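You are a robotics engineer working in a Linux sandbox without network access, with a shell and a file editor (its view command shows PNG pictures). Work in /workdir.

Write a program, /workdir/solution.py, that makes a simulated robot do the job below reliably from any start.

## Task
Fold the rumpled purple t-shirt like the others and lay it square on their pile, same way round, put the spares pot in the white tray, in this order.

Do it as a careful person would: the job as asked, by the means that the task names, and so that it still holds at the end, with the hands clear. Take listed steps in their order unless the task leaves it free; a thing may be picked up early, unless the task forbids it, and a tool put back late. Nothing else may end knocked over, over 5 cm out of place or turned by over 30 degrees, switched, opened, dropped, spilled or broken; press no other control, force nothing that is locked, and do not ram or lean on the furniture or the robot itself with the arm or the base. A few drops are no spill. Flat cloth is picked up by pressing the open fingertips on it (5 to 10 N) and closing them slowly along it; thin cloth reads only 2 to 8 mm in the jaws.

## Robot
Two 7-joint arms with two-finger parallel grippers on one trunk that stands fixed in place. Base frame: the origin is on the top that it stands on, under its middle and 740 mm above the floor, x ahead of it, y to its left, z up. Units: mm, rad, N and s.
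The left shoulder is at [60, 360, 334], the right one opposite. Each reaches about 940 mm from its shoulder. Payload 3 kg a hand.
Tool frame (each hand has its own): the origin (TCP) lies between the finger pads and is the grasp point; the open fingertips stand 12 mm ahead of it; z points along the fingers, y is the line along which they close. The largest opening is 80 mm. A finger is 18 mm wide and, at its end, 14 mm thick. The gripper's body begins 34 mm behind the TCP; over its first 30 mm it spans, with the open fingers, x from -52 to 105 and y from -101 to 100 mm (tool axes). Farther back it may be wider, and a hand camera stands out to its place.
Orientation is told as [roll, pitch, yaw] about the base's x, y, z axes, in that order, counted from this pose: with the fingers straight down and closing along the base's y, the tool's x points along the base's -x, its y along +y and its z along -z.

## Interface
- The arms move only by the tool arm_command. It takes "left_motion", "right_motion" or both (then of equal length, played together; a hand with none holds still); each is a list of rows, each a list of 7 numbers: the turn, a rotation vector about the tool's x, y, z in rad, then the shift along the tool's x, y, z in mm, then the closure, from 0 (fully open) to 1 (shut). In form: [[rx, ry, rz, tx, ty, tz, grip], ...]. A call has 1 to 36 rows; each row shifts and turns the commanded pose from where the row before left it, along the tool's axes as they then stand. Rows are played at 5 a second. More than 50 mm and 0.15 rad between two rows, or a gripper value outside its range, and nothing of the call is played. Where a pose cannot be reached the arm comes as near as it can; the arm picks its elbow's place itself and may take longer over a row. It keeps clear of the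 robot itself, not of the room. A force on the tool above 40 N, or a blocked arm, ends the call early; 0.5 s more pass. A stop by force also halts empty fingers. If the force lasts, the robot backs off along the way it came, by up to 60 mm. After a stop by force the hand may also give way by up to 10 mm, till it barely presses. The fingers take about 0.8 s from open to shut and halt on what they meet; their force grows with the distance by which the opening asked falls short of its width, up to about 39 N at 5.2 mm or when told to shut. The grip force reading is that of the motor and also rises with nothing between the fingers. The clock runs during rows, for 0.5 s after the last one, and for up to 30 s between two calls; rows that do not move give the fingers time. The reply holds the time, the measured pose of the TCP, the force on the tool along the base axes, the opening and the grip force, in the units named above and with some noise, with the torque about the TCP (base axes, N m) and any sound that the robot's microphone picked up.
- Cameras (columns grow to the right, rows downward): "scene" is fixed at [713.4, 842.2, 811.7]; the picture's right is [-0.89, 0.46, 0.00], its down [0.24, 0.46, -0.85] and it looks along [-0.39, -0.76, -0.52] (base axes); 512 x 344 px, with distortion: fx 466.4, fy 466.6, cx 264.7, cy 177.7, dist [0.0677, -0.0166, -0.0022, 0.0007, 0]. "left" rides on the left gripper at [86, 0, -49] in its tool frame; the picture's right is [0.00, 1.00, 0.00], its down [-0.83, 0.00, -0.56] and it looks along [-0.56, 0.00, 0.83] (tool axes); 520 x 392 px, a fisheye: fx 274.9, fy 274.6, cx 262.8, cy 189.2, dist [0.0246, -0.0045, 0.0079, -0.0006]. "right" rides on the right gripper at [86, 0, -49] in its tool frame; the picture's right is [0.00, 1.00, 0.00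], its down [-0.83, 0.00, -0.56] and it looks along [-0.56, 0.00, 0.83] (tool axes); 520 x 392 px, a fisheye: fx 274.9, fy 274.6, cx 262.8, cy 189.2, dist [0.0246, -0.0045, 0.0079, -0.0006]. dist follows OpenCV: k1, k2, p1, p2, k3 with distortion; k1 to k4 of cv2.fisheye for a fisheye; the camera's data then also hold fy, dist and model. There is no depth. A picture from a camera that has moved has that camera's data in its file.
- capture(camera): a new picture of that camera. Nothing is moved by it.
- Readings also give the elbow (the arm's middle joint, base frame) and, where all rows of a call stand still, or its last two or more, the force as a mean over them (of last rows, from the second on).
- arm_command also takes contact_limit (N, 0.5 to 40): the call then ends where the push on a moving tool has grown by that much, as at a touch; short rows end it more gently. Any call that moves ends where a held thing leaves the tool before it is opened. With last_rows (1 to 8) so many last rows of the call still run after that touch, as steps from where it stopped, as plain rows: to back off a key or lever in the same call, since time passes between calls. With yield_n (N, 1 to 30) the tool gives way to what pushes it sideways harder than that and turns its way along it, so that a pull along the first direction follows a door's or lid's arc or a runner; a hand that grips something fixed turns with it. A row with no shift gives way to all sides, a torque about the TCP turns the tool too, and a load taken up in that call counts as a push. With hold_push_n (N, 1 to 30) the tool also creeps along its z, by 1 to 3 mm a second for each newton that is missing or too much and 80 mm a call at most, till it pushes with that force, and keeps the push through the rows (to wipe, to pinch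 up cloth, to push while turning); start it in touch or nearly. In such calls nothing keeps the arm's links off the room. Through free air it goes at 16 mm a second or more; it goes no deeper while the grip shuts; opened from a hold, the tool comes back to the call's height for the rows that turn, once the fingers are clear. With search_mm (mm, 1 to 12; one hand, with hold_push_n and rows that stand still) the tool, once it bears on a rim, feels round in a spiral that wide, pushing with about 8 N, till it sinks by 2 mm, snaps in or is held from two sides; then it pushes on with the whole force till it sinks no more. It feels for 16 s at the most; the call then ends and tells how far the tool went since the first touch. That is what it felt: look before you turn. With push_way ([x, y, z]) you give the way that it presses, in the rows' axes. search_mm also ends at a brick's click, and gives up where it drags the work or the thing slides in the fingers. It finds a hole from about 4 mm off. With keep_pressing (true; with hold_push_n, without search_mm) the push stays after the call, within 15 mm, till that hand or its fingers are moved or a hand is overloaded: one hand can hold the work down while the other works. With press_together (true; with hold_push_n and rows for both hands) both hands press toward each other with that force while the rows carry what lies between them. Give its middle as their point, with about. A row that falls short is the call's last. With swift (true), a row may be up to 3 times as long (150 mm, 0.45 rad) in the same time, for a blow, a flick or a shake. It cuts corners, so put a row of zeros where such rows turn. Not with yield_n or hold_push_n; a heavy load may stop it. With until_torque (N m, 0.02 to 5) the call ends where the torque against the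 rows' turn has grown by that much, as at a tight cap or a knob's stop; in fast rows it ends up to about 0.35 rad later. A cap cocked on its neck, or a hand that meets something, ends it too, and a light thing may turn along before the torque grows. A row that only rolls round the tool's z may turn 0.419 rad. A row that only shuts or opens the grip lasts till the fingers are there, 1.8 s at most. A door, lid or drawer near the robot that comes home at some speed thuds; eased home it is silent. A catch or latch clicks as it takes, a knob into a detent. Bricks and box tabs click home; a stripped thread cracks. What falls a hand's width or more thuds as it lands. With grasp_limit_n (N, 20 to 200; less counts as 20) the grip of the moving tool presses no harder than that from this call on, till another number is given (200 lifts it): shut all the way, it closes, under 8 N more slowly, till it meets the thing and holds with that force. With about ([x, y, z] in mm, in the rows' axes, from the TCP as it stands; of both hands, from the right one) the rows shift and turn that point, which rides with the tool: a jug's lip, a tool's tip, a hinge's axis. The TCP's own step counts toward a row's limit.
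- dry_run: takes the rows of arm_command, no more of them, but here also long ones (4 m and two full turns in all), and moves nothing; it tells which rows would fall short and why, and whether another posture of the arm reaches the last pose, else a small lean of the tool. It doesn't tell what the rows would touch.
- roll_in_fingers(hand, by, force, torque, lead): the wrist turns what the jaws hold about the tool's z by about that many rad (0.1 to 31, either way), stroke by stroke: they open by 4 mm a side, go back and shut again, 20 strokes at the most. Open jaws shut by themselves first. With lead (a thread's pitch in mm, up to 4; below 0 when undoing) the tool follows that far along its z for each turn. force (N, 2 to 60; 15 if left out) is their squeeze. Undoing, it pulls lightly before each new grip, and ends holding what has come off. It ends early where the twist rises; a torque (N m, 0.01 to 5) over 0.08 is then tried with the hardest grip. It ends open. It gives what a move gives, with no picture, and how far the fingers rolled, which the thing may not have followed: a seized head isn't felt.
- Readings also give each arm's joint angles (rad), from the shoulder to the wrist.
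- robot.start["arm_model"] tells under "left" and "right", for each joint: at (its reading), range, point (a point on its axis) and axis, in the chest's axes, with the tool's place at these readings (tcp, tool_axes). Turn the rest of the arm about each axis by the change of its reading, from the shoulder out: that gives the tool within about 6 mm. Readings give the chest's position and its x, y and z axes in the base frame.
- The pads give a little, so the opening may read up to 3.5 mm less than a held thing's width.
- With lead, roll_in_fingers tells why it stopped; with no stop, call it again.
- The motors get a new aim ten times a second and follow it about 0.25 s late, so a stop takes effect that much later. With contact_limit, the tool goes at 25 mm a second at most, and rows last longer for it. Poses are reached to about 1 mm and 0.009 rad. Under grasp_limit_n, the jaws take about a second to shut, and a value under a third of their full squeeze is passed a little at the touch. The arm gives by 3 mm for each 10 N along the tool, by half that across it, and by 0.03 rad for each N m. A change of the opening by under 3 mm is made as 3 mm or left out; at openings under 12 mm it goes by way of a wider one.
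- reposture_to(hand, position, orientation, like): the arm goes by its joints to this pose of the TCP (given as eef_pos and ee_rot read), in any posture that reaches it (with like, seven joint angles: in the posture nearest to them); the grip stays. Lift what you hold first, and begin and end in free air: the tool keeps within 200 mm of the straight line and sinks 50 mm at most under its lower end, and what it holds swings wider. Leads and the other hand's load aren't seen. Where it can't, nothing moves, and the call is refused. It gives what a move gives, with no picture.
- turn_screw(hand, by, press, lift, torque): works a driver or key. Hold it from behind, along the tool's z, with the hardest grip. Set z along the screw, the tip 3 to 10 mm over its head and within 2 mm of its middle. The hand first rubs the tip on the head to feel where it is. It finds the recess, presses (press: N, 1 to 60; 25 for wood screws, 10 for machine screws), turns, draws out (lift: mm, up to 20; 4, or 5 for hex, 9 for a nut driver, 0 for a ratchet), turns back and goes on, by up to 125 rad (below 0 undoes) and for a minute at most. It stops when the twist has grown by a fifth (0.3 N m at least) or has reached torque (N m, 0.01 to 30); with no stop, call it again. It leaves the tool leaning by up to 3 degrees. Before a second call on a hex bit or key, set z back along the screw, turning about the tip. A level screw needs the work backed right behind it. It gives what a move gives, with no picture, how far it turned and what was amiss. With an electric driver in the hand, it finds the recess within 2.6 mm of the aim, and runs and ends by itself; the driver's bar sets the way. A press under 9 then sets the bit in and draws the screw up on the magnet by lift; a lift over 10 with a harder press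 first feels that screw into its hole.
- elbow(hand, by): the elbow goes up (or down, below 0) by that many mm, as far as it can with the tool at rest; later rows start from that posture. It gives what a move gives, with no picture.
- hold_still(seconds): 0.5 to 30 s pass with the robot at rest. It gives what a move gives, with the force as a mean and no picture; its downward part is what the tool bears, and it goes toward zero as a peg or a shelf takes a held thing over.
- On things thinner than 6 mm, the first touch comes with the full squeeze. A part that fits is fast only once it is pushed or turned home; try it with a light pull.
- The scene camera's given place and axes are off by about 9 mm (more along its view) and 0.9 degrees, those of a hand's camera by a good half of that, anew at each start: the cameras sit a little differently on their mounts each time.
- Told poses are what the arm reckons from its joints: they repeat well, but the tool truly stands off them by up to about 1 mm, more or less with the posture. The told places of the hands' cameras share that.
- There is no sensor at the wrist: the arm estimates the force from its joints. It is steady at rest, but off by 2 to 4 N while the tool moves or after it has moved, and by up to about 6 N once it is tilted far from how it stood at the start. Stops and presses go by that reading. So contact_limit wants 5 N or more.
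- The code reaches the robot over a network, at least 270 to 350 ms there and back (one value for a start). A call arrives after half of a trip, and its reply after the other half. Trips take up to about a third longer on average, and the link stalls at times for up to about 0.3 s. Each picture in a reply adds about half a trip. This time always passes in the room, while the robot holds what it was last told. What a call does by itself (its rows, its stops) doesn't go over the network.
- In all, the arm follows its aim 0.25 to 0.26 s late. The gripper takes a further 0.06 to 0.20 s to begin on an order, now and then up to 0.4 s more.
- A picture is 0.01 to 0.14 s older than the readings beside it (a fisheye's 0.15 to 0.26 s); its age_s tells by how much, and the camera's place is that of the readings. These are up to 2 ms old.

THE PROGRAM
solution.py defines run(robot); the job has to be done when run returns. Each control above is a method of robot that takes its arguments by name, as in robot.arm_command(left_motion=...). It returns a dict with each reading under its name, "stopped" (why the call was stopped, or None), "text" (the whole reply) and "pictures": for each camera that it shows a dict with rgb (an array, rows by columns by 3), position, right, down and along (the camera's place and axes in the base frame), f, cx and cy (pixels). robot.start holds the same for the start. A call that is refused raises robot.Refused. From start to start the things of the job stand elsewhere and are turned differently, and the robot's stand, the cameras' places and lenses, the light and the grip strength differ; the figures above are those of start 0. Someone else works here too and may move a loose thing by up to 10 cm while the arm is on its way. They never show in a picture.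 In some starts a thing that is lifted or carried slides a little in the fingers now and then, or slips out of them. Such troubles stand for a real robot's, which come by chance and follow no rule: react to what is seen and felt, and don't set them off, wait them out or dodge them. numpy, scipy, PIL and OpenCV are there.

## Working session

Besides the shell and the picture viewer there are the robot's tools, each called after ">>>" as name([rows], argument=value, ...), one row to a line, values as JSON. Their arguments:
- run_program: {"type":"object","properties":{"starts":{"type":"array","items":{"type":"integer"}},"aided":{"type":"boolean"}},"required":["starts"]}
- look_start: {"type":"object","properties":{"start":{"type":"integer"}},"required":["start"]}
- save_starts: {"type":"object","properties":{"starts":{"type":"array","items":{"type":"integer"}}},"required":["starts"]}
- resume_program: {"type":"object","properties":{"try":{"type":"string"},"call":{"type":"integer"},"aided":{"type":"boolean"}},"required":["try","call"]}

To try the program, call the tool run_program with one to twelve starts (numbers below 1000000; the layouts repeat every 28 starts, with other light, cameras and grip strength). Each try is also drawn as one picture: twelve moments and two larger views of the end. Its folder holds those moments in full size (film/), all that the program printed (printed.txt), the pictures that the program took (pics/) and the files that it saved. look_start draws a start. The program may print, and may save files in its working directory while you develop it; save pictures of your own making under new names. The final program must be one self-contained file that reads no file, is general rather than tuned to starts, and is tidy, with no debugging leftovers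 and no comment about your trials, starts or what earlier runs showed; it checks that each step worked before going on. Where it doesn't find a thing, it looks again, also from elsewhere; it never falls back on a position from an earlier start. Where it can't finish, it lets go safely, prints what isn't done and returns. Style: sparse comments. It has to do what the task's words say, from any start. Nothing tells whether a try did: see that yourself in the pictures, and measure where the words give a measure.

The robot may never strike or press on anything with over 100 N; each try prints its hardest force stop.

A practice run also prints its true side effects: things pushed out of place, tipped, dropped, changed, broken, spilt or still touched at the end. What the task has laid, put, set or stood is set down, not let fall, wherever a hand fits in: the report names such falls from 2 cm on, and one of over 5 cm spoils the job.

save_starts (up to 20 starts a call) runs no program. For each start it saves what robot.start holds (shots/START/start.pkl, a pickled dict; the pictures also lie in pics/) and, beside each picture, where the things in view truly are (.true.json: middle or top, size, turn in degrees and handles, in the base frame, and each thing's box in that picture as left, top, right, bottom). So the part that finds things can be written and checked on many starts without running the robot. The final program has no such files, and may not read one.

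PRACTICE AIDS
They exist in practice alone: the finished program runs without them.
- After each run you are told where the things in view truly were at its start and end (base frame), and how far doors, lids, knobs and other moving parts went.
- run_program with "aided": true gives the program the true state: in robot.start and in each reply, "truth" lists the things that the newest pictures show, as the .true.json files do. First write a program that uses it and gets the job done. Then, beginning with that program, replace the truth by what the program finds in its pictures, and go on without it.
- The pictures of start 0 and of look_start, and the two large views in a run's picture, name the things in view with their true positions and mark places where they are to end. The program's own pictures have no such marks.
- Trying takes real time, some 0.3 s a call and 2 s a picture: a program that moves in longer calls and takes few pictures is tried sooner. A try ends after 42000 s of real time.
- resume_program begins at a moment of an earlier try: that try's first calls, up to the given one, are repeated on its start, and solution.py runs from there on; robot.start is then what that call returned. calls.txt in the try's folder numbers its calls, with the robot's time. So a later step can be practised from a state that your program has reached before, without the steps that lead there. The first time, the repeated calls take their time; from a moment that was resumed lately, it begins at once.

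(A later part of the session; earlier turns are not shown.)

```bash
cd /workdir/dev; sed -n 720,1100p main.py; cat build.sh; cat show.sh; cat fin.py
```

```text
                both(-21, 560, -21, 453), both(80, 530, 90, 423), both(89, 227, 104, 120))
        arms.go(both(-221, 227, -168, 120), both(-225, 135, -207, 34, 30, 20), step=35)
        arms.go(both(-174, 125, -201, 33, 25, 25, -90), both(-108, 82, -193, 31, 25, 25, -101),
                both(-62, 27, -184, 23, 15, 25, -108), step=25)
        arms.release({hand: heading(-10) for hand in HANDS})
        arms.go({"left": (arms.place("left") + 80 * UP,), "right": (self.at(-110, -440, 130),)})
        arms.settle("right", self.at(-1, -620, 220), tool(90, 10))

    def measure_shirt(self):
        """The spread shirt's frame, the far corner of its hem, and where the far fold is to run at hem and chest."""
        outline = self.shirt_outline(-223, 4)
        hem = farthest(outline, heading(-50))
        along = 85.0
        for _ in range(3):
            neck = Frame(farthest(outline, heading(along - 12)), heading(along)).at(-4, -52)
            along = bearing(neck - hem) - bearing((SHIRT_LENGTH, SHIRT_HALF_WIDTH))
        shirt = Frame(neck, heading(along))
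        u, v = shirt.of(outline)
        log("shirt neck", neck, "hem", hem, "diag", norm(neck - hem), "axis", bearing(shirt.U), "near v", [round(v[np.abs(u - k) < 10].min()) for k in range(-390, 0, 60) if (np.abs(u - k) < 10).any()])  #D
        if abs(norm(neck - hem) - np.hypot(SHIRT_LENGTH, SHIRT_HALF_WIDTH)) > 35 or abs(v.min() + 92) > 35:
            raise Setback("the shirt did not spread out flat")
        return shirt, hem, [v[np.abs(u + k) < 25].min() + STRIP_WIDTH for k in (370, 80)]

    def fold_far_side(self):
        """Takes the sleeve that hangs over the table's edge and the hem's corner, and folds them in."""
        arms = self.arms
        shirt, hem, (hem_fold, fold) = self.measure_shirt()
        flat, plane = shirt.at(*SLEEVE_TIP), self.edge + 8
        tip, way = np.array([plane, flat[1], self.edge + 3 - flat[0]]), unit([-0.7, -0.7, 0])
        corner = hem + 14 * shirt.U - 8 * shirt.V
        corner[0] = min(corner[0], self.edge - 3)
        arms.go({"left": ([plane + 121, tip[1] + 85, 200], tool(40, 20), 0.0), "right": ([*corner, 90], tool(90))},
                {"left": ([plane + 121, tip[1] + 60, 0], pointing([-0.5, -0.7, -0.4]))})
        for _ in range(3):
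            arms.go({"left": (tip + [90, 10, 5], pointing([-0.35, -0.9, -0.25]))})
            grip = find_tip(arms.look("left"), tip) + 14 * UP
            log("tip", tip, grip)  #D
            arms.go({"left": (grip - 70 * way, pointing([-0.5, -0.85, -0.1]))},
                    {"left": (grip + 3 * way, pointing(way)), "rows": 4}, {"left": (None, None, SHUT)})
            if arms.holds("left"):
                break
            arms.go({"left": (None, None, 0.0)}, {"left": (grip - 70 * way, pointing([-0.5, -0.85, -0.1]))})
        else:
            raise Setback("the hanging sleeve was missed")
        try:
            arms.pinch({"right": corner}, unit(shirt.U - shirt.V))
        except Missed:
            raise Setback("the hem's corner was missed") from None

        def arc(angle, aside, higher=0):
            down, out = (-grip[2] - 12) * heading(angle)
            return np.array([self.edge + 3 + out, grip[1] + aside, higher - down])
        u, v = shirt.of(np.array([self.edge + 4 - grip[2], grip[1]]))
        v, last = 2 * fold + 31 - v, [-0.31, -0.85, -0.42]
        log("far fold", float(hem_fold), float(fold), "release", float(u), float(v))  #D

        def hem_at(share, z, pitch=0):
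            place = corner + share * (shirt.at(-395, hem_fold - 24) - corner)
            return within_reach("right", np.array([*place, z]), 90, pitch, 60)
        arms.go({"left": (arc(40, 0), pointing([-0.6, -0.8, 0], spin=25))},
                {"left": (arc(85, 0), pointing([-0.5, -0.85, -0.1], spin=65))},
                {"left": (arc(130, 3), pointing([-0.3, -0.9, -0.3], spin=110)), "right": hem_at(0.05, 25)},
                {"left": (arc(170, 14, 10), pointing(last, spin=155)), "right": hem_at(0.23, 38)},
                {"left": (shirt.at(u, 98, 124), pointing(last, spin=180)), "right": hem_at(0.47, 46)},
                {"left": (shirt.at(u, 49 + v / 2, 114), pointing(last, spin=198)), "right": hem_at(0.73, 41, -8)},
                {"left": (shirt.at(u, v, 82), pointing(last, spin=215)), "right": hem_at(1, 26, -15)},
                step=35)
        arms.go({"left": (None, None, 0.5)}, {"left": (arms.place("left") - 50 * unit(last),)})
        arms.release({"right": -shirt.V})
        arms.go({"left": (self.at(-31, -88, 220), pointing(last, spin=170), AJAR),
                 "right": (self.at(-41, -500, 140), tool(70, 10))})
        arms.settle("right", self.at(-21, -660, 220), tool(20, 10))

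    def fold_in_half(self):
        """Takes the hem with both hands and lays it on the shoulders."""
        arms = self.arms
        outline = self.shirt_outline(-223, 8)
        strip = Frame((0, 0), heading(90))
        for _ in range(3):
            u, v = strip.of(outline)
            bands = [(u > u.min() + 30) & (u < u.min() + 90), (u > u.max() - 120) & (u < u.max() - 60)]
            low, high = (strip.at(u[band].mean(), (v[band].min() + v[band].max()) / 2) for band in bands)
            strip = Frame(low, high - low)
        u, v = strip.of(outline)
        hem, top = u[np.abs(v) < 10].min(), u.max()
        log("strip", strip.origin, bearing(strip.U), "hem", hem, u.min(), "top", top, "sides", [(round(v[np.abs(u - k) < 10].min()), round(v[np.abs(u - k) < 10].max())) for k in np.arange(hem + 20, top - 20, 60)])  #D
        if abs(top - hem - SHIRT_LENGTH) > 45 or not 130 < np.ptp(v) < 235:
            raise Setback("the shirt's sides are not folded in")
        self.axis, self.collar = strip.U, strip.at(top, 0)
        far, near = sorted(HANDS, key=lambda hand: norm(SHOULDER[hand][:2] - strip.at(top / 2, 0)))
        across = {near: v[bands[0]].min() + 22, far: v[bands[0]].max() - 15}
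        across[near] += np.clip(SHOULDER[far][0] + 210 - strip.at(hem, across[near])[0], 0, 18)
        start = {hand: np.median(u[(np.abs(v - across[hand]) < 9) & (u < hem + 50)]) + 14 for hand in HANDS}
        log("hem grips", across, start)  #D

        def both(share, z, closure=None, outward=0):
            goal = 2 * (top - FOLDED_LENGTH) - 8
            posture = {near: leaning(-strip.V, np.interp(share, (0.05, 0.7), (-12, 2))), far: leaning(strip.V, 30)}
            return {hand: (strip.at(u + share * (goal - 2 * u), across[hand] + outward, z), posture[hand], closure)
                    for hand, u in start.items()}
        above = both(0.25, 100)
        arms.settle(near, *above[near], swing=0.5)
        arms.settle(far, above[far][0] + [140, -70, 60], above[far][1])
        arms.go(both(0.15, 60, 0.45), both(0, 45), step=27)
        try:
            arms.pinch({hand: strip.at(start[hand], across[hand]) for hand in HANDS}, strip.U, 15.5)
            arms.go(both(0.05, 50), both(0.25, 100), both(0.52, 128), both(0.83, 95), both(1, 48), step=27)
            arms.go({hand: (None, None, 0.45) for hand in HANDS}, both(1, 90, outward=15))
        finally:
            if not any(arms.holds(hand) for hand in HANDS):
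                arms.go({far: (arms.place(far) + [130, 0, 50],), near: (self.at(-140, -220, 110),)},
                        {hand: (self.at(60 if hand == far else -110, y, 140),) for hand, y in zip(HANDS, (-110, -410))})

    def measure_packet(self):
        """The folded shirt's frame, from the middle of its fold, and its outline in that frame."""
        outline = self.shirt_outline(-160, 12, 15)
        packet = Frame(outline.mean(0), self.axis)
        u, v = packet.of(outline)
        sides = v[u < u.min() + 50]
        middle = (sides.min() + sides.max()) / 2
        packet = Frame(packet.at(u[np.abs(v - middle) < 60].min(), middle), self.axis)
        u, v = packet.of(outline)
        log("packet", packet.origin, "length", packet.of(self.collar)[0] + SLIP, "extent", u.min(), u.max(), "sides", [(round(v[np.abs(u - k) < 10].min()), round(v[np.abs(u - k) < 10].max())) for k in np.arange(20, u.max() - 10, 35)])  #D
        return packet, u, v

    def lay_on_pile(self):
        """Lifts the packet by its fold, lets it hang straight and lays it down the other way up, collar first."""
        arms = self.arms
        arms.settle("right", self.at(50, -400, 170), leaning(Frame((0, 0), self.axis).V, 35), 0.3)
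        self.measure_pile(self.heart)
        packet, u, v = self.measure_packet()
        length, spread = packet.of(self.collar)[0] + SLIP, np.ptp(v[u < 50]) / 2 - 17
        if abs(length - FOLDED_LENGTH) > 35 or not 170 < np.ptp(u) < 260 or not 140 < np.ptp(v) < 235:
            raise Setback("the shirt did not fold in half")
        bite = {"left": u[np.abs(v + spread) < 10].min() + 6, "right": u[np.abs(v - spread) < 10].min()}
        middle, lead = (bite["left"] + bite["right"]) / 2, bite["left"] - bite["right"]
        pile, level = self.pile, PILE_TOP + length
        left_lean = np.interp(norm(packet.origin - SHOULDER["left"][:2]), (420, 540), (-13, 6))

        def pair(centre, along, pitch=0, lead=0, slope=0, lean=35, closure=None):
            """Both hands on the fold, the left leading along cloth that slopes from the vertical."""
            f = Frame((0, 0), along)
            P = turn(np.cross(UP, [*f.U, 0]), pitch)
            up, ahead = lead / 2 * heading(slope)
            apart = f.at(ahead, -spread, up)
            return {"left": (centre + apart, P @ leaning(-f.V, left_lean), closure),
                    "right": (centre - apart, P @ leaning(f.V, lean), closure)}
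        over = pair(packet.at(middle, 0, 80), packet.U, -8, lead, 90, closure=AJAR)
        arms.settle("left", over["left"][0] + [40, 0, 60], over["left"][1])
        arms.go(over)
        try:
            arms.pinch({hand: over[hand][0][:2] for hand in HANDS}, packet.U, 16.5, 22)
        except Missed:
            arms.go({"right": (self.at(50, -400, 170),)})
            raise
        rise, hanging = 2.0, Frame(pile.at(122, 255), heading(5))
        arms.go(pair(packet.at(middle + 30, 0, 50), packet.U, 0, lead, 90),
                pair(packet.at(55, 0, 150) + [40, 0, 0], heading(75)),
                pair(pile.at(135, 265, level + 6), heading(55), 10, rise))
        arms.go(pair(hanging.at(0, 0, level + 35), hanging.U, 10, rise), {"rows": 4})
        corner = find_corner(arms.look("left"), hanging, level + 35 - 190)
        short = 0 if corner is None else spread + 22 - corner
        rise += np.clip(1.3 * (short - np.clip(short, -3, 3)), -20, 20)
        log("hang lead", lead, "rise", rise, "corner", corner, "short", short, "spread", spread)  #D

        def laying(share, height, pitch, slope, lean, closure=None):
            centre = pile.at((share - 0.5) * length, 0, PILE_TOP + height * length)
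            return pair(centre, pile.U, pitch, rise, slope, lean, closure)
        arms.go(pair(pile.at(52, 85, level + 35), pile.U, 35, rise), laying(0.38, 1.11, 50, 0, 36),
                laying(0.11, 1.02, 60, 0, 36))
        arms.go(laying(0.11, 0.87, 60, 0, 36), laying(0.25, 0.74, 55, 10, 36), laying(0.53, 0.49, 48, 30, 38),
                laying(0.76, 0.28, 42, 50, 40), laying(0.885, 0.13, 38, 80, 40))
        arms.go({hand: (None, None, 0.55) for hand in HANDS}, laying(1.06, 0.3, 35, 80, 45),
                {"right": (pile.at(152, 285, 220),), "left": (pile.at(162, -35, 220), tool(-70, 35))})

    def check_pile(self):
        self.arms.settle("right", *overhead(self.at(-111, -640, 420)))
        spots = [self.pile.at(u, v, z) for u, v, z in ((65, 0, 410), (100, 40, 470))]
        pile, length, width = self.search("left", lambda pic: find_pile(pic, PILE_TOP + 18), spots, "the finished pile")
        log("final", pile.origin, pile.U, float(length), float(width), "from", self.pile.origin)  #D
        size = np.array([length - FOLDED_LENGTH, width - FOLDED_WIDTH])
        if norm(pile.origin - self.pile.origin) > 20 or pile.U @ self.pile.U < 0.98 or np.abs(size).max() > 25:
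            raise Setback("it does not lie square on the pile")

    def fold_shirt(self):
        for step in (self.hang, self.take_hem, self.lay_diagonal, self.take_sleeve, self.spread,
                     self.fold_far_side, self.fold_in_half, self.lay_on_pile, self.check_pile):
            for tries_left in (2, 1, 0):
                try:
                    log("STEP", step.__name__)  #D
                    step()
                    break
                except Missed as miss:
                    log("MISSED", miss)  #D
                    if not tries_left:
                        raise

    def look_for(self, find, what):
        spots = [(-111, -640, 420), (-171, -520, 480), (-171, -780, 480), (-91, -760, 380), (-131, -900, 450)]
        return self.search("right", find, [self.at(*spot) for spot in spots], what)

    def take_pot(self, pot):
        arms = self.arms
        for _ in range(4):
            grip = np.array([*pot, POT_GRIP])
            nearer = grip + 5 * unit((SHOULDER["right"] - grip) * [1, 1, 0])
            choices = approaches(grip)
            Q = next((Q for Q in choices[:16] if arms.reaches("right", [grip - 110 * Q[:, 2], grip, nearer], Q)),
                     choices[0])
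            arms.settle("right", grip - 110 * Q[:, 2] + 15 * UP, Q, 0.0)
            seen = find_pot(arms.look("right"))
            log("pot", pot, seen, bearing(-Q[:2, 2]), float(np.degrees(np.arccos(-Q[2, 2]))))  #D
            if seen is None:
                raise Missed("the pot is not where it was")
            moved, pot = norm(seen - pot), seen
            if moved < 15:
                break
        arms.go({"right": ([*pot, POT_GRIP] - 55 * Q[:, 2],)})
        seen = find_pot(arms.look("right"))
        log("pot close", seen)  #D
        if seen is None or norm(seen - pot) > 12:
            raise Missed("the pot is not where it was")
        if arms.go({"right": ([*seen, POT_GRIP],), "rows": 4}, contact_limit=10):
            raise Missed("something is in the way of the pot")
        arms.go({"right": (None, None, SHUT)}, {"rows": 2}, grasp_limit_n=20)
        if not 28 < arms.width("right") < 42:
            raise Missed("the pot was missed")

    def carry_pot(self, tray):
        """Takes the pot low over the table, round the right arm's base, to above the tray."""
        start, Q0, _ = self.arms.aim["right"]
        goal = tray.at(0, 0, POT_GRIP + 36)
        base, Q1 = SHOULDER["right"], approaches(goal, (38,))[0]
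        (r0, a0), (r1, a1) = ((norm((p - base)[:2]), bearing(p - base)) for p in (start, goal))
        twist, ways = Rot.from_matrix(Q0.T @ Q1).as_rotvec(), []
        for t in np.linspace(0, 1, 9):
            radius = max(r0 + t * (r1 - r0), min(235, r0 + 400 * t, r1 + 400 * (1 - t)))
            place = base[:2] + radius * heading(a0 + t * (a1 - a0))
            z = np.interp(norm(place - tray.origin), (180, 230), (goal[2], POT_GRIP + 14))
            ways.append({"right": ([*place, z], Q0 @ Rot.from_rotvec(t * twist).as_matrix())})
        self.arms.go(*ways, step=25)
        return ways

    def set_pot_down(self, z):
        """Lowers the pot till it stands. Returns False if it meets something higher up than expected."""
        arms = self.arms
        p, Q, _ = arms.aim["right"]
        if arms.go({"right": ([*p[:2], z - 2],), "rows": 6}, contact_limit=6) and arms.place("right")[2] > z + 10:
            arms.go({"right": (p,)})
            return False
        log("placed at", arms.reply["right_eef_pos"])  #D
        arms.go({"right": (None, None, AJAR)}, {"rows": 2})
        arms.go({"right": (arms.place("right") - 15 * Q[:, 2] + 25 * UP,), "rows": 3},
                {"right": (p - 90 * Q[:, 2] + 60 * UP,)})
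        return True

    def stow_pot(self):
        arms, wary = self.arms, True
        for tries_left in range(5, -1, -1):
            tray, pot = self.look_for(find_tray, "the tray"), self.look_for(find_pot, "the pot")
            arms.settle("right", *overhead(tray.at(0, 0, 330)))
            tray = find_tray(arms.look("right")) or tray
            u, v = tray.of(pot)
            log("STEP pot", pot, tray.origin, u, v)  #D
            if abs(u) < 52 and abs(v) < 37:
                return
            if not tries_left:
                raise Setback("the pot could not be carried over")
            try:
                self.take_pot(pot)
                ways = self.carry_pot(tray)
                if wary and not find_tray(arms.look("right"), tray) or not self.set_pot_down(POT_GRIP + 4):
                    wary = False
                    arms.go(*ways[::-1], step=25)
                    self.set_pot_down(POT_GRIP)
            except Setback as setback:
                log("SETBACK", setback)  #D
                p, Q, _ = arms.aim["right"]
                if not (arms.holds("right") and arms.width("right") > 28 and self.set_pot_down(POT_GRIP)):
                    arms.go({"right": (None, None, 0.0)}, {"right": (p - 110 * Q[:, 2] + 30 * UP,)})

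    def let_go(self):
        """Lowers what is held, opens the fingers and takes the hands up and apart."""
        arms = self.arms
        high = {hand: arms.place(hand) for hand in HANDS if arms.holds(hand) and arms.place(hand)[2] > 120}
        with suppress(Setback):
            arms.go({hand: ([min(x, self.edge - 120), y, 120],) for hand, (x, y, _) in high.items()}, contact_limit=12)
        for hand in sorted(HANDS, key=lambda hand: -arms.place(hand)[0]):
            p, Q, _ = arms.aim[hand]
            with suppress(Setback):
                arms.go({hand: (p + 10 * UP, None, AJAR)}, {hand: (p - 25 * Q[:, 2] + max(10, 70 - p[2]) * UP,)})
            with suppress(Setback):
                arms.settle(hand, *overhead(self.at(-90, 40 if hand == "left" else -640, 450)))


def run(robot):
    job = Job(robot)
    try:
        job.survey()
    except Setback as setback:
        print(f"Not done: neither the shirt nor the pot, because {setback}.")
        return
    for task, name in ((job.fold_shirt, "folding the shirt on to the pile"), (job.stow_pot, "stowing the pot")):
        try:
            task()
            log("RESULT done", name)  #D
        except Setback as setback:
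            log("RESULT FAILED", name, setback)  #D
            print(f"Not done: {name}, because {setback}.")
            job.let_go()
#!/bin/bash
# build.sh [tail.py] : development build; build.sh final : without the #D lines
cd /workdir/dev
if [ "$1" = final ]; then grep -v '#D$' main.py > ../solution.py; else cat main.py $1 > ../solution.py; fi
python3 -m py_compile ../solution.py && rm -rf ../__pycache__; wc -l ../solution.py
#!/bin/bash
# show.sh run : the key lines of each log
for d in /workdir/runs/$1_start*; do echo "== ${d##*_}  $(grep -c . $d/log.txt) $(cat $d/printed.txt | tr '\n' ' ' | cut -c1-300)"; grep -E "^(shirt|far fold|strip|hem grips|packet|hang lead|final|RESULT|MISSED|SETBACK|placed|   EMPTY|   TEXT|<run_path>|[A-Za-z]*Error)" $d/log.txt | sed -e 's/np.float64//g' -e 's/\(\.[0-9]\)[0-9]*/\1/g' | cut -c1-${W:-190}; done
"""fin.py run [starts]: strip, packet and finished pile of each try, from above and calibrated."""
import sys,glob,re,types,numpy as np,cv2
sys.path.insert(0,'/workdir/dev'); import vz
M=types.ModuleType('m'); exec(open('/workdir/dev/main.py').read(),M.__dict__); M.log=lambda *a:None
rows=[]
for d in sorted(glob.glob('/workdir/runs/%s_start*'%sys.argv[1])):
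    n=d.split('start')[1]
    if sys.argv[2:] and n not in sys.argv[2:]: continue
    t=open(d+'/log.txt').read(); m=np.array(eval(re.search(r"mount (.*)",t)[1])['left']); py=185 if float(re.search(r"side (\S+)",t)[1])<200 else 485
    F=sorted(glob.glob(d+'/pics/*_left.png'))[1:]; step=None; k=0; P={}
    for l in t.split('\n'):
        if l.startswith('STEP'): step=l[5:]
        if 'look left' in l: P.setdefault(step,[]).append(F[k]); k+=1
    ims=[]
    for st,i,z,box in(('fold_in_half',0,8,(170,470,py-580,py-80)),('lay_on_pile',1,14,(190,490,py-370,py-70)),('check_pile',0,55,(125,425,py-140,py+140))):
        if st in P:
            p=vz.load(P[st][i]); p={k:(np.array(v) if isinstance(v,list) else v) for k,v in p.items()}
            im=vz.ortho(M.remounted(p,m),z,*box,1.0,grid=False); im=np.clip((im/255.)**0.7*255,0,255).astype(np.uint8)
            if st=='check_pile': cv2.rectangle(im,(140-94,275-114-125),(140+94,275+114-125),(0,255,0),1)
        else: im=np.zeros((300,box[3]-box[2],3),np.uint8)
        ims.append(im)
    r=np.hstack(ims); cv2.putText(r,n,(5,20),0,0.7,(0,0,255),2); rows.append(r)
cv2.imwrite('/tmp/m.png',vz.tile(rows,1 if len(rows)<4 else 2))
```

```bash
cd /workdir/runs; grep -n -B8 -A4 "TEXT" 041_start4/log.txt | cut -c1-420; echo; for d in 03[5-9]_* 04*_*; do grep -H "TEXT" $d/log.txt | cut -c1-330; done; cat 041_start4/calls.txt | tail -60 | cut -c1-200 | head -30
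```

```text
77-  l n=4 t=125.7 [568.3, -41.2, -122.6] off [0.3, -0.07, 0.25] w 79.4 F [0.7, -0.3, 2.6] q [0.2, 1.4, 0.2, 1.3, 1.3, 1.2, 0.5]
78-   look left [([[465.0, -375.0, 3.0], [288.0, -350.0, 24.0], [421.0, -31.0, 10.0], [479.0, -62.0, -133.0]], [371.0, 50.0, 2.0], [[474.0, 26.0, -5.0], [288.0, 42.0, 19.0], [254.0, -332.0, 10.0], [465.0, -375.0, 3.0]], 43.0)]
79-tip [478.0, -51.13, -127.85] [478.0, -73.45, -124.74]
80-  l n=7 t=129.8 [475.6, -75.3, -124.8] off [-0.28, 0.27, -0.06] w 2.4 F [-0.4, -2.6, 2.5] q [0.3, 1.7, 0.3, 0.9, 1.0, 1.6, 0.6]
81-  r n=10 t=134.0 [455.5, -358.2, 15.1] off [0.66, -0.1, 2.8] w 2.8 F [0.3, -0.7, 1.9] q [-0.1, 0.4, 0.1, 2.7, -0.2, 0.1, -1.4]
82-far fold 78.14 80.29 release -102.4 -49.16
83-  l n=34 t=136.8 [576.1, -73.4, -28.7] off [264.92, -36.66, -110.7] w 2.4 F [0.3, -2.4, 1.9] q [0.2, 1.4, 0.3, 1.1, 1.1, 1.5, -0.3]
84-  r n=34 t=136.8 [455.4, -358.5, 15.0] off [78.81, -18.44, -11.0] w 2.8 F [-0.6, -0.6, 1.2] q [-0.1, 0.4, 0.1, 2.7, -0.2, 0.1, -1.4]
85:   TEXT stopped in row 10 (right hand): the force on the tool passed its limit at 48 N (the readings are from after the stop); the commanded pose is now the measured one ['stops so far: 1, the hardest at 48 N', 'stopped in row 10 (right hand): the force on the tool passed its limit at 48 N (the readings are from after the stop); the commanded pose is now the measured one']
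86-RESULT FAILED folding the shirt on to the pile a move ended early (stopped in row 10 (right hand): the force on the tool passed its limit at 48 N (the readings are from after the stop); the commanded pose is now the measured one)
87-  l n=4 t=138.5 [588.5, -52.3, 72.0] off [-0.96, 0.07, -0.05] w 48.3 F [0.5, -2.1, -0.2] q [0.1, 1.1, 0.3, 1.4, 1.1, 1.5, -0.2]
88-  l settle t=141.4 [424.0, 111.1, 362.0] q [0.4, -0.0, 0.1, 2.0, 0.3, 1.7, 0.4] dev 0.12 None
89-  r n=3 t=143.0 [454.9, -358.4, 94.7] off [-0.55, 0.1, -0.3] w 47.6 F [-0.7, 0.3, -1.4] q [-0.2, 0.1, 0.2, 2.7, -0.1, 0.3, -1.5]
--
108-   look right [([[475.0, -370.0, 15.0], [304.0, -356.0, 24.0], [423.0, -33.0, 10.0], [478.0, -59.0, -136.0]], [373.0, 48.0, 2.0], [[475.0, 26.0, -6.0], [291.0, 41.0, 19.0], [267.0, -341.0, 10.0], [475.0, -370.0, 15.0]], 41.0)]
109-pot close [254.73, -411.27]
110-  r n=4 t=165.7 [254.8, -411.8, 25.6] off [0.07, -0.53, 0.6] w 79.4 F [1.3, 0.9, -0.5] q [-0.2, 0.2, -0.0, 2.8, -0.2, 0.7, -0.0]
111-  r n=3 t=169.2 [254.8, -411.8, 25.6] off [0.07, -0.53, 0.6] w 36.0 F [1.3, 1.0, -0.6] q [-0.2, 0.2, -0.0, 2.8, -0.2, 0.7, -0.0]
112-  r n=17 t=173.5 [132.1, -645.9, 60.4] off [0.1, 0.1, -0.6] w 36.0 F [1.0, -0.7, -0.6] q [-0.5, 0.2, -0.5, 2.8, -0.8, 0.7, -0.3]
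113-   look right [([[475.0, -370.0, 15.0], [304.0, -356.0, 24.0], [423.0, -33.0, 10.0], [478.0, -59.0, -136.0]], [373.0, 48.0, 2.0], [[475.0, 26.0, -6.0], [291.0, 41.0, 19.0], [267.0, -341.0, 10.0], [475.0, -370.0, 15.0]], 41.0)]
114-   tray 0.87 [124.0, -644.0]
115-  r n=6 t=176.8 [132.1, -645.7, 29.5] off [0.1, 0.3, 2.5] w 36.0 F [1.8, -0.3, -0.4] q [-0.5, 0.3, -0.5, 2.8, -0.8, 0.6, -0.3]
116:   TEXT stopped in row 6 (right hand): the force on the tool changed by as much as was asked; the commanded pose now lies on the row's line, as far along as the tool got ['stops so far: 1, the hardest at 48 N', "stopped in row 6 (right hand): the force on the tool changed by as much as was asked; the commanded pose now lies on the row's line, as far along as the tool got"]
117-placed at [132.1, -645.7, 29.5]
118-  r n=3 t=178.4 [132.1, -645.7, 29.4] off [0.0, 0.0, -0.1] w 48.3 F [1.5, -0.5, -0.8] q [-0.5, 0.3, -0.5, 2.8, -0.8, 0.6, -0.3]
119-  r n=6 t=180.4 [187.2, -645.8, 192.0] off [-0.21, 0.2, 0.08] w 48.3 F [1.1, -1.1, -0.6] q [-0.4, -0.2, -0.4, 2.7, -0.6, 1.2, -0.5]
120-  r settle t=182.5 [403.1, -569.2, 330.8] q [-0.4, -0.1, -0.0, 2.2, -0.2, 1.6, -0.4] dev 0.03 None

037_start14/log.txt:   TEXT out of reach ["left hand out of reach, approached as far as the arm can: row 6 (row 6: the arm would meet the robot's body; short by 19.0 mm and 0.0 rad)"]
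037_start14/log.txt:   TEXT out of reach ["left hand out of reach, approached as far as the arm can: row 2 (row 2: the arm would meet the robot's body; short by 32.0 mm and 0.0 rad)"]
037_start14/log.txt:   TEXT stopped in row 6 (right hand): the force on the tool changed by as much as was asked; the commanded pose now lies on the row's line, as far along as the tool got ["stopped in row 6 (right hand): the force on the tool changed by as much as was asked; the commanded pose now lies on the row's line, as fa
037_start20/log.txt:   TEXT out of reach ["right hand out of reach, approached as far as the arm can: row 2 (row 2: the arm would meet the robot's body; short by 33.0 mm and 0.0 rad)"]
037_start20/log.txt:   TEXT stopped in row 4 (right hand): the arm was blocked (forearm on something outside); the commanded pose is now the measured one ['the right forearm leant on something, up to 117 N', 'hardest press of base, trunk or arm so far: 51 N', 'stops so far: 1', 'stopped in row 4 (right hand): the arm was blocked
037_start20/log.txt:   TEXT stopped in row 6 (right hand): the force on the tool changed by as much as was asked; the commanded pose now lies on the row's line, as far along as the tool got ['hardest press of base, trunk or arm so far: 51 N', 'stops so far: 1', "stopped in row 6 (right hand): the force on the tool changed by as 
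037_start23/log.txt:   TEXT stopped in row 6 (right hand): the force on the tool changed by as much as was asked; the commanded pose now lies on the row's line, as far along as the tool got ["stopped in row 6 (right hand): the force on the tool changed by as much as was asked; the commanded pose now lies on the row's line, as fa
037_start24/log.txt:   TEXT stopped in row 10 (right hand): the force on the tool passed its limit at 48 N (the readings are from after the stop); the commanded pose is now the measured one ['stops so far: 1, the hardest at 48 N', 'stopped in row 10 (right hand): the force on the tool passed its limit at 48 N (the readings are f
037_start24/log.txt:   TEXT out of reach ['left hand out of reach, approached as far as the arm can: row 3 (row 3: the arm would meet the other arm; short by 10.0 mm and 0.0 rad)', 'stops so far: 1, the hardest at 48 N']
037_start24/log.txt:   TEXT stopped in row 6 (right hand): the force on the tool changed by as much as was asked; the commanded pose now lies on the row's line, as far along as the tool got ['stops so far: 1, the hardest at 48 N', "stopped in row 6 (right hand): the force on the tool changed by as much as was asked; the commande
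037_start27/log.txt:   TEXT stopped in row 6 (right hand): the force on the tool changed by as much as was asked; the commanded pose now lies on the row's line, as far along as the tool got ["stopped in row 6 (right hand): the force on the tool changed by as much as was asked; the commanded pose now lies on the row's line, as fa
037_start4/log.txt:   TEXT out of reach ['left hand out of reach, approached as far as the arm can: row 6 (row 6: the arm would meet the other arm; short by 12.0 mm and 0.0 rad)']
037_start4/log.txt:   TEXT stopped in row 6 (right hand): the force on the tool changed by as much as was asked; the commanded pose now lies on the row's line, as far along as the tool got ["stopped in row 6 (right hand): the force on the tool changed by as much as was asked; the commanded pose now lies on the row's line, as far
040_start14/log.txt:   TEXT stopped in row 6 (right hand): the force on the tool changed by as much as was asked; the commanded pose now lies on the row's line, as far along as the tool got ["stopped in row 6 (right hand): the force on the tool changed by as much as was asked; the commanded pose now lies on the row's line, as fa
040_start20/log.txt:   TEXT stopped in row 6 (right hand): the force on the tool changed by as much as was asked; the commanded pose now lies on the row's line, as far along as the tool got ["stopped in row 6 (right hand): the force on the tool changed by as much as was asked; the commanded pose now lies on the row's line, as fa
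040_start23/log.txt:   TEXT stopped in row 6 (right hand): the force on the tool changed by as much as was asked; the commanded pose now lies on the row's line, as far along as the tool got ["stopped in row 6 (right hand): the force on the tool changed by as much as was asked; the commanded pose now lies on the row's line, as fa
040_start24/log.txt:   TEXT stopped in row 6 (right hand): the force on the tool changed by as much as was asked; the commanded pose now lies on the row's line, as far along as the tool got ["stopped in row 6 (right hand): the force on the tool changed by as much as was asked; the commanded pose now lies on the row's line, as fa
041_start14/log.txt:   TEXT stopped in row 7 (right hand): the held thing left the tool; the commanded pose is now the measured one ['stopped in row 7 (right hand): the held thing left the tool; the commanded pose is now the measured one']
041_start14/log.txt:   TEXT stopped in row 6 (right hand): the force on the tool changed by as much as was asked; the commanded pose now lies on the row's line, as far along as the tool got ["stopped in row 6 (right hand): the force on the tool changed by as much as was asked; the commanded pose now lies on the row's line, as fa
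041_start21/log.txt:   TEXT stopped in row 6 (right hand): the force on the tool changed by as much as was asked; the commanded pose now lies on the row's line, as far along as the tool got ["stopped in row 6 (right hand): the force on the tool changed by as much as was asked; the commanded pose now lies on the row's line, as fa
041_start24/log.txt:   TEXT stopped in row 6 (right hand): the force on the tool changed by as much as was asked; the commanded pose now lies on the row's line, as far along as the tool got ["stopped in row 6 (right hand): the force on the tool changed by as much as was asked; the commanded pose now lies on the row's line, as fa
041_start27/log.txt:   TEXT stopped in row 6 (right hand): the force on the tool changed by as much as was asked; the commanded pose now lies on the row's line, as far along as the tool got ["stopped in row 6 (right hand): the force on the tool changed by as much as was asked; the commanded pose now lies on the row's line, as fa
041_start4/log.txt:   TEXT stopped in row 10 (right hand): the force on the tool passed its limit at 48 N (the readings are from after the stop); the commanded pose is now the measured one ['stops so far: 1, the hardest at 48 N', 'stopped in row 10 (right hand): the force on the tool passed its limit at 48 N (the readings are fr
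041_start4/log.txt:   TEXT stopped in row 6 (right hand): the force on the tool changed by as much as was asked; the commanded pose now lies on the row's line, as far along as the tool got ['stops so far: 1, the hardest at 48 N', "stopped in row 6 (right hand): the force on the tool changed by as much as was asked; the commanded
041_start7/log.txt:   TEXT stopped in row 6 (right hand): the force on the tool changed by as much as was asked; the commanded pose now lies on the row's line, as far along as the tool got ["stopped in row 6 (right hand): the force on the tool changed by as much as was asked; the commanded pose now lies on the row's line, as far
22 51.7 s arm_command
23 55.7 s arm_command
24 58.6 s arm_command
25 59.1 s capture
26 61.8 s arm_command
27 62.1 s capture
28 66.1 s arm_command
29 70.2 s arm_command
30 74.1 s arm_command
31 76.1 s arm_command
32 79.5 s arm_command
33 79.9 s capture
34 84.1 s arm_command
35 97.5 s arm_command
36 103.2 s arm_command
37 106.5 s arm_command
38 109.4 s arm_command
39 111.2 s arm_command
40 112.8 s arm_command
41 114.8 s reposture_to
42 118.3 s reposture_to
43 119.5 s arm_command
44 119.9 s capture
45 124.0 s arm_command
46 125.7 s arm_command
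47 126.0 s capture
48 129.8 s arm_command
49 134.0 s arm_command
50 136.8 s arm_command
51 138.5 s arm_command
```

```bash
cd /workdir; python3 dev/fin.py 041; W=260 dev/show.sh 041
```

```text
== start14  201 
shirt neck [386.9, 75.5] hem [480.0, -377.0] diag 462.0 axis 82.8 near v [-93, -95, -94, -88, -86, -95, -96]
far fold 71.5 69.8 release -108.2 -56.7
strip [341.8, -306.0] 85.5 hem -44.0 -60.3 top 386.1 sides [(-84, 83), (-86, 84), (-86, 81), (-82, 79), (-79, 83), (-87, 85), (-82, 88)]
hem grips {'left': (-62.9), 'right': (69.9)} {'left': (-38.7), 'right': (-27.8)}
packet [356.4, -139.3] length 232.8 extent 0.0 215.4 sides [(-88, 87), (-86, 89), (-91, 91), (-85, 91), (-85, 89), (-83, 84)]
hang lead 11.5 rise 0.1 corner 97.0 short -4.4 spread 70.5
final [273.3, 194.4] [1.0, -0.0] 231.6 204.7 from [278.5, 184.5]
RESULT done folding the shirt on to the pile
   TEXT stopped in row 7 (right hand): the held thing left the tool; the commanded pose is now the measured one ['stopped in row 7 (right hand): the held thing left the tool; the commanded pose is now the measured one']
SETBACK a move ended early (stopped in row 7 (right hand): the held thing left the tool; the commanded pose is now the measured one)
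   TEXT stopped in row 6 (right hand): the force on the tool changed by as much as was asked; the commanded pose now lies on the row's line, as far along as the tool got ["stopped in row 6 (right hand): the force on the tool changed by as much as was asked; th
placed at [335.2, -554.3, 28.2]
RESULT done stowing the pot
== start21  183 Not done: folding the shirt on to the pile, because it does not lie square on the pile. 
shirt neck [371.8, 379.6] hem [478.0, -56.0] diag 448.4 axis 84.8 near v [-79, -88, -85, -81, -77, -81, -83]
far fold 79.6 84.6 release -104.8 -37.9
strip [349.1, 5.7] 86.1 hem -46.4 -59.8 top 375.3 sides [(-81, 80), (-89, 89), (-87, 87), (-85, 85), (-79, 84), (-84, 84), (-84, 84)]
hem grips {'right': (-66.2), 'left': (73.2)} {'left': (-19.0), 'right': (-34.4)}
packet [360.3, 170.2] length 224.4 extent 0.0 206.2 sides [(-90, 89), (-88, 91), (-84, 91), (-83, 89), (-83, 88), (-80, 84)]
hang lead 11.3 rise 2.0 corner 95.1 short -0.1 spread 73.0
final [273.7, 480.0] [1.0, -0.0] 228.4 220.8 from [279.0, 484.1]
RESULT FAILED folding the shirt on to the pile it does not lie square on the pile
   TEXT stopped in row 6 (right hand): the force on the tool changed by as much as was asked; the commanded pose now lies on the row's line, as far along as the tool got ["stopped in row 6 (right hand): the force on the tool changed by as much as was asked; th
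placed at [322.1, -141.8, 29.8]
RESULT done stowing the pot
== start24  179 
shirt neck [387.9, 64.5] hem [479.0, -377.0] diag 450.8 axis 82.8 near v [-97, -100, -96, -90, -88, -95, -96]
far fold 66.3 70.8 release -109.5 -60.7
strip [336.3, -311.6] 83.7 hem -42.8 -60.2 top 381.3 sides [(-80, 79), (-85, 86), (-84, 87), (-79, 85), (-79, 85), (-86, 86), (-83, 86)]
hem grips {'left': (-61.9), 'right': (69.0)} {'left': (-44.9), 'right': (-19.5)}
packet [353.4, -147.0] length 229.9 extent -0.2 216.8 sides [(-84, 84), (-83, 84), (-84, 86), (-87, 86), (-85, 86), (-74, 84)]
hang lead 7.7 rise 2.0 corner 91.1 short -2.2 spread 66.9
final [274.2, 176.5] [1.0, -0.0] 229.1 206.2 from [278.7, 183.2]
RESULT done folding the shirt on to the pile
   TEXT stopped in row 6 (right hand): the force on the tool changed by as much as was asked; the commanded pose now lies on the row's line, as far along as the tool got ["stopped in row 6 (right hand): the force on the tool changed by as much as was asked; th
placed at [290.2, -513.8, 28.6]
RESULT done stowing the pot
== start27  179 
shirt neck [370.9, 369.7] hem [459.0, -66.0] diag 444.5 axis 82.6 near v [-74, -81, -80, -77, -73, -83, -87]
far fold 85.8 80.4 release -107.8 -50.9
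strip [336.8, 1.0] 85.1 hem -47.8 -59.9 top 370.8 sides [(-76, 78), (-82, 83), (-82, 80), (-80, 80), (-75, 80), (-82, 82), (-84, 85)]
hem grips {'right': (-60.1), 'left': (67.1)} {'left': (-34.2), 'right': (-33.6)}
packet [352.7, 152.6] length 232.4 extent 0.0 218.4 sides [(-82, 82), (-81, 81), (-81, 81), (-84, 80), (-85, 81), (-84, 82)]
hang lead 3.4 rise -5.5 corner 95.4 short -8.7 spread 64.6
final [271.3, 481.6] [1.0, 0.0] 227.8 197.9 from [278.1, 483.9]
RESULT done folding the shirt on to the pile
   TEXT stopped in row 6 (right hand): the force on the tool changed by as much as was asked; the commanded pose now lies on the row's line, as far along as the tool got ["stopped in row 6 (right hand): the force on the tool changed by as much as was asked; th
placed at [204.0, -148.2, 29.1]
RESULT done stowing the pot
== start4  129 Not done: folding the shirt on to the pile, because a move ended early (stopped in row 10 (right hand): the force on the tool passed its limit at 48 N (the readings are from after the stop); the commanded pose is now the measured one). 
shirt neck [372.9, 58.6] hem [461.0, -373.0] diag 440.5 axis 82.7 near v [-76, -90, -87, -80, -77, -85, -87]
far fold 78.1 80.2 release -102.4 -49.1
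   TEXT stopped in row 10 (right hand): the force on the tool passed its limit at 48 N (the readings are from after the stop); the commanded pose is now the measured one ['stops so far: 1, the hardest at 48 N', 'stopped in row 10 (right hand): the force on the
RESULT FAILED folding the shirt on to the pile a move ended early (stopped in row 10 (right hand): the force on the tool passed its limit at 48 N (the readings are from after the stop); the commanded pose is now the measured one)
   TEXT stopped in row 6 (right hand): the force on the tool changed by as much as was asked; the commanded pose now lies on the row's line, as far along as the tool got ['stops so far: 1, the hardest at 48 N', "stopped in row 6 (right hand): the force on the 
placed at [132.1, -645.7, 29.5]
RESULT done stowing the pot
== start7  183 
shirt neck [370.8, 65.5] hem [485.0, -364.0] diag 444.4 axis 86.0 near v [-92, -98, -92, -83, -79, -85, -84]
far fold 67.5 80.2 release -109.1 -48.2
strip [345.3, -304.5] 85.7 hem -45.2 -60.0 top 373.2 sides [(-79, 77), (-85, 86), (-83, 88), (-79, 88), (-78, 86), (-85, 85), (-84, 88)]
hem grips {'left': (-62.7), 'right': (69.7)} {'left': (-41.2), 'right': (-13.9)}
packet [359.2, -141.8] length 223.8 extent -0.0 213.7 sides [(-88, 87), (-85, 88), (-83, 86), (-85, 85), (-87, 85), (-76, 83)]
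hang lead 3.4 rise 9.6 corner 83.6 short 8.8 spread 70.5
final [276.4, 181.0] [1.0, -0.0] 226.2 197.8 from [278.4, 183.9]
RESULT done folding the shirt on to the pile
   TEXT stopped in row 6 (right hand): the force on the tool changed by as much as was asked; the commanded pose now lies on the row's line, as far along as the tool got ["stopped in row 6 (right hand): the force on the tool changed by as much as was asked; th
placed at [338.3, -450.2, 28.8]
RESULT done stowing the pot
```

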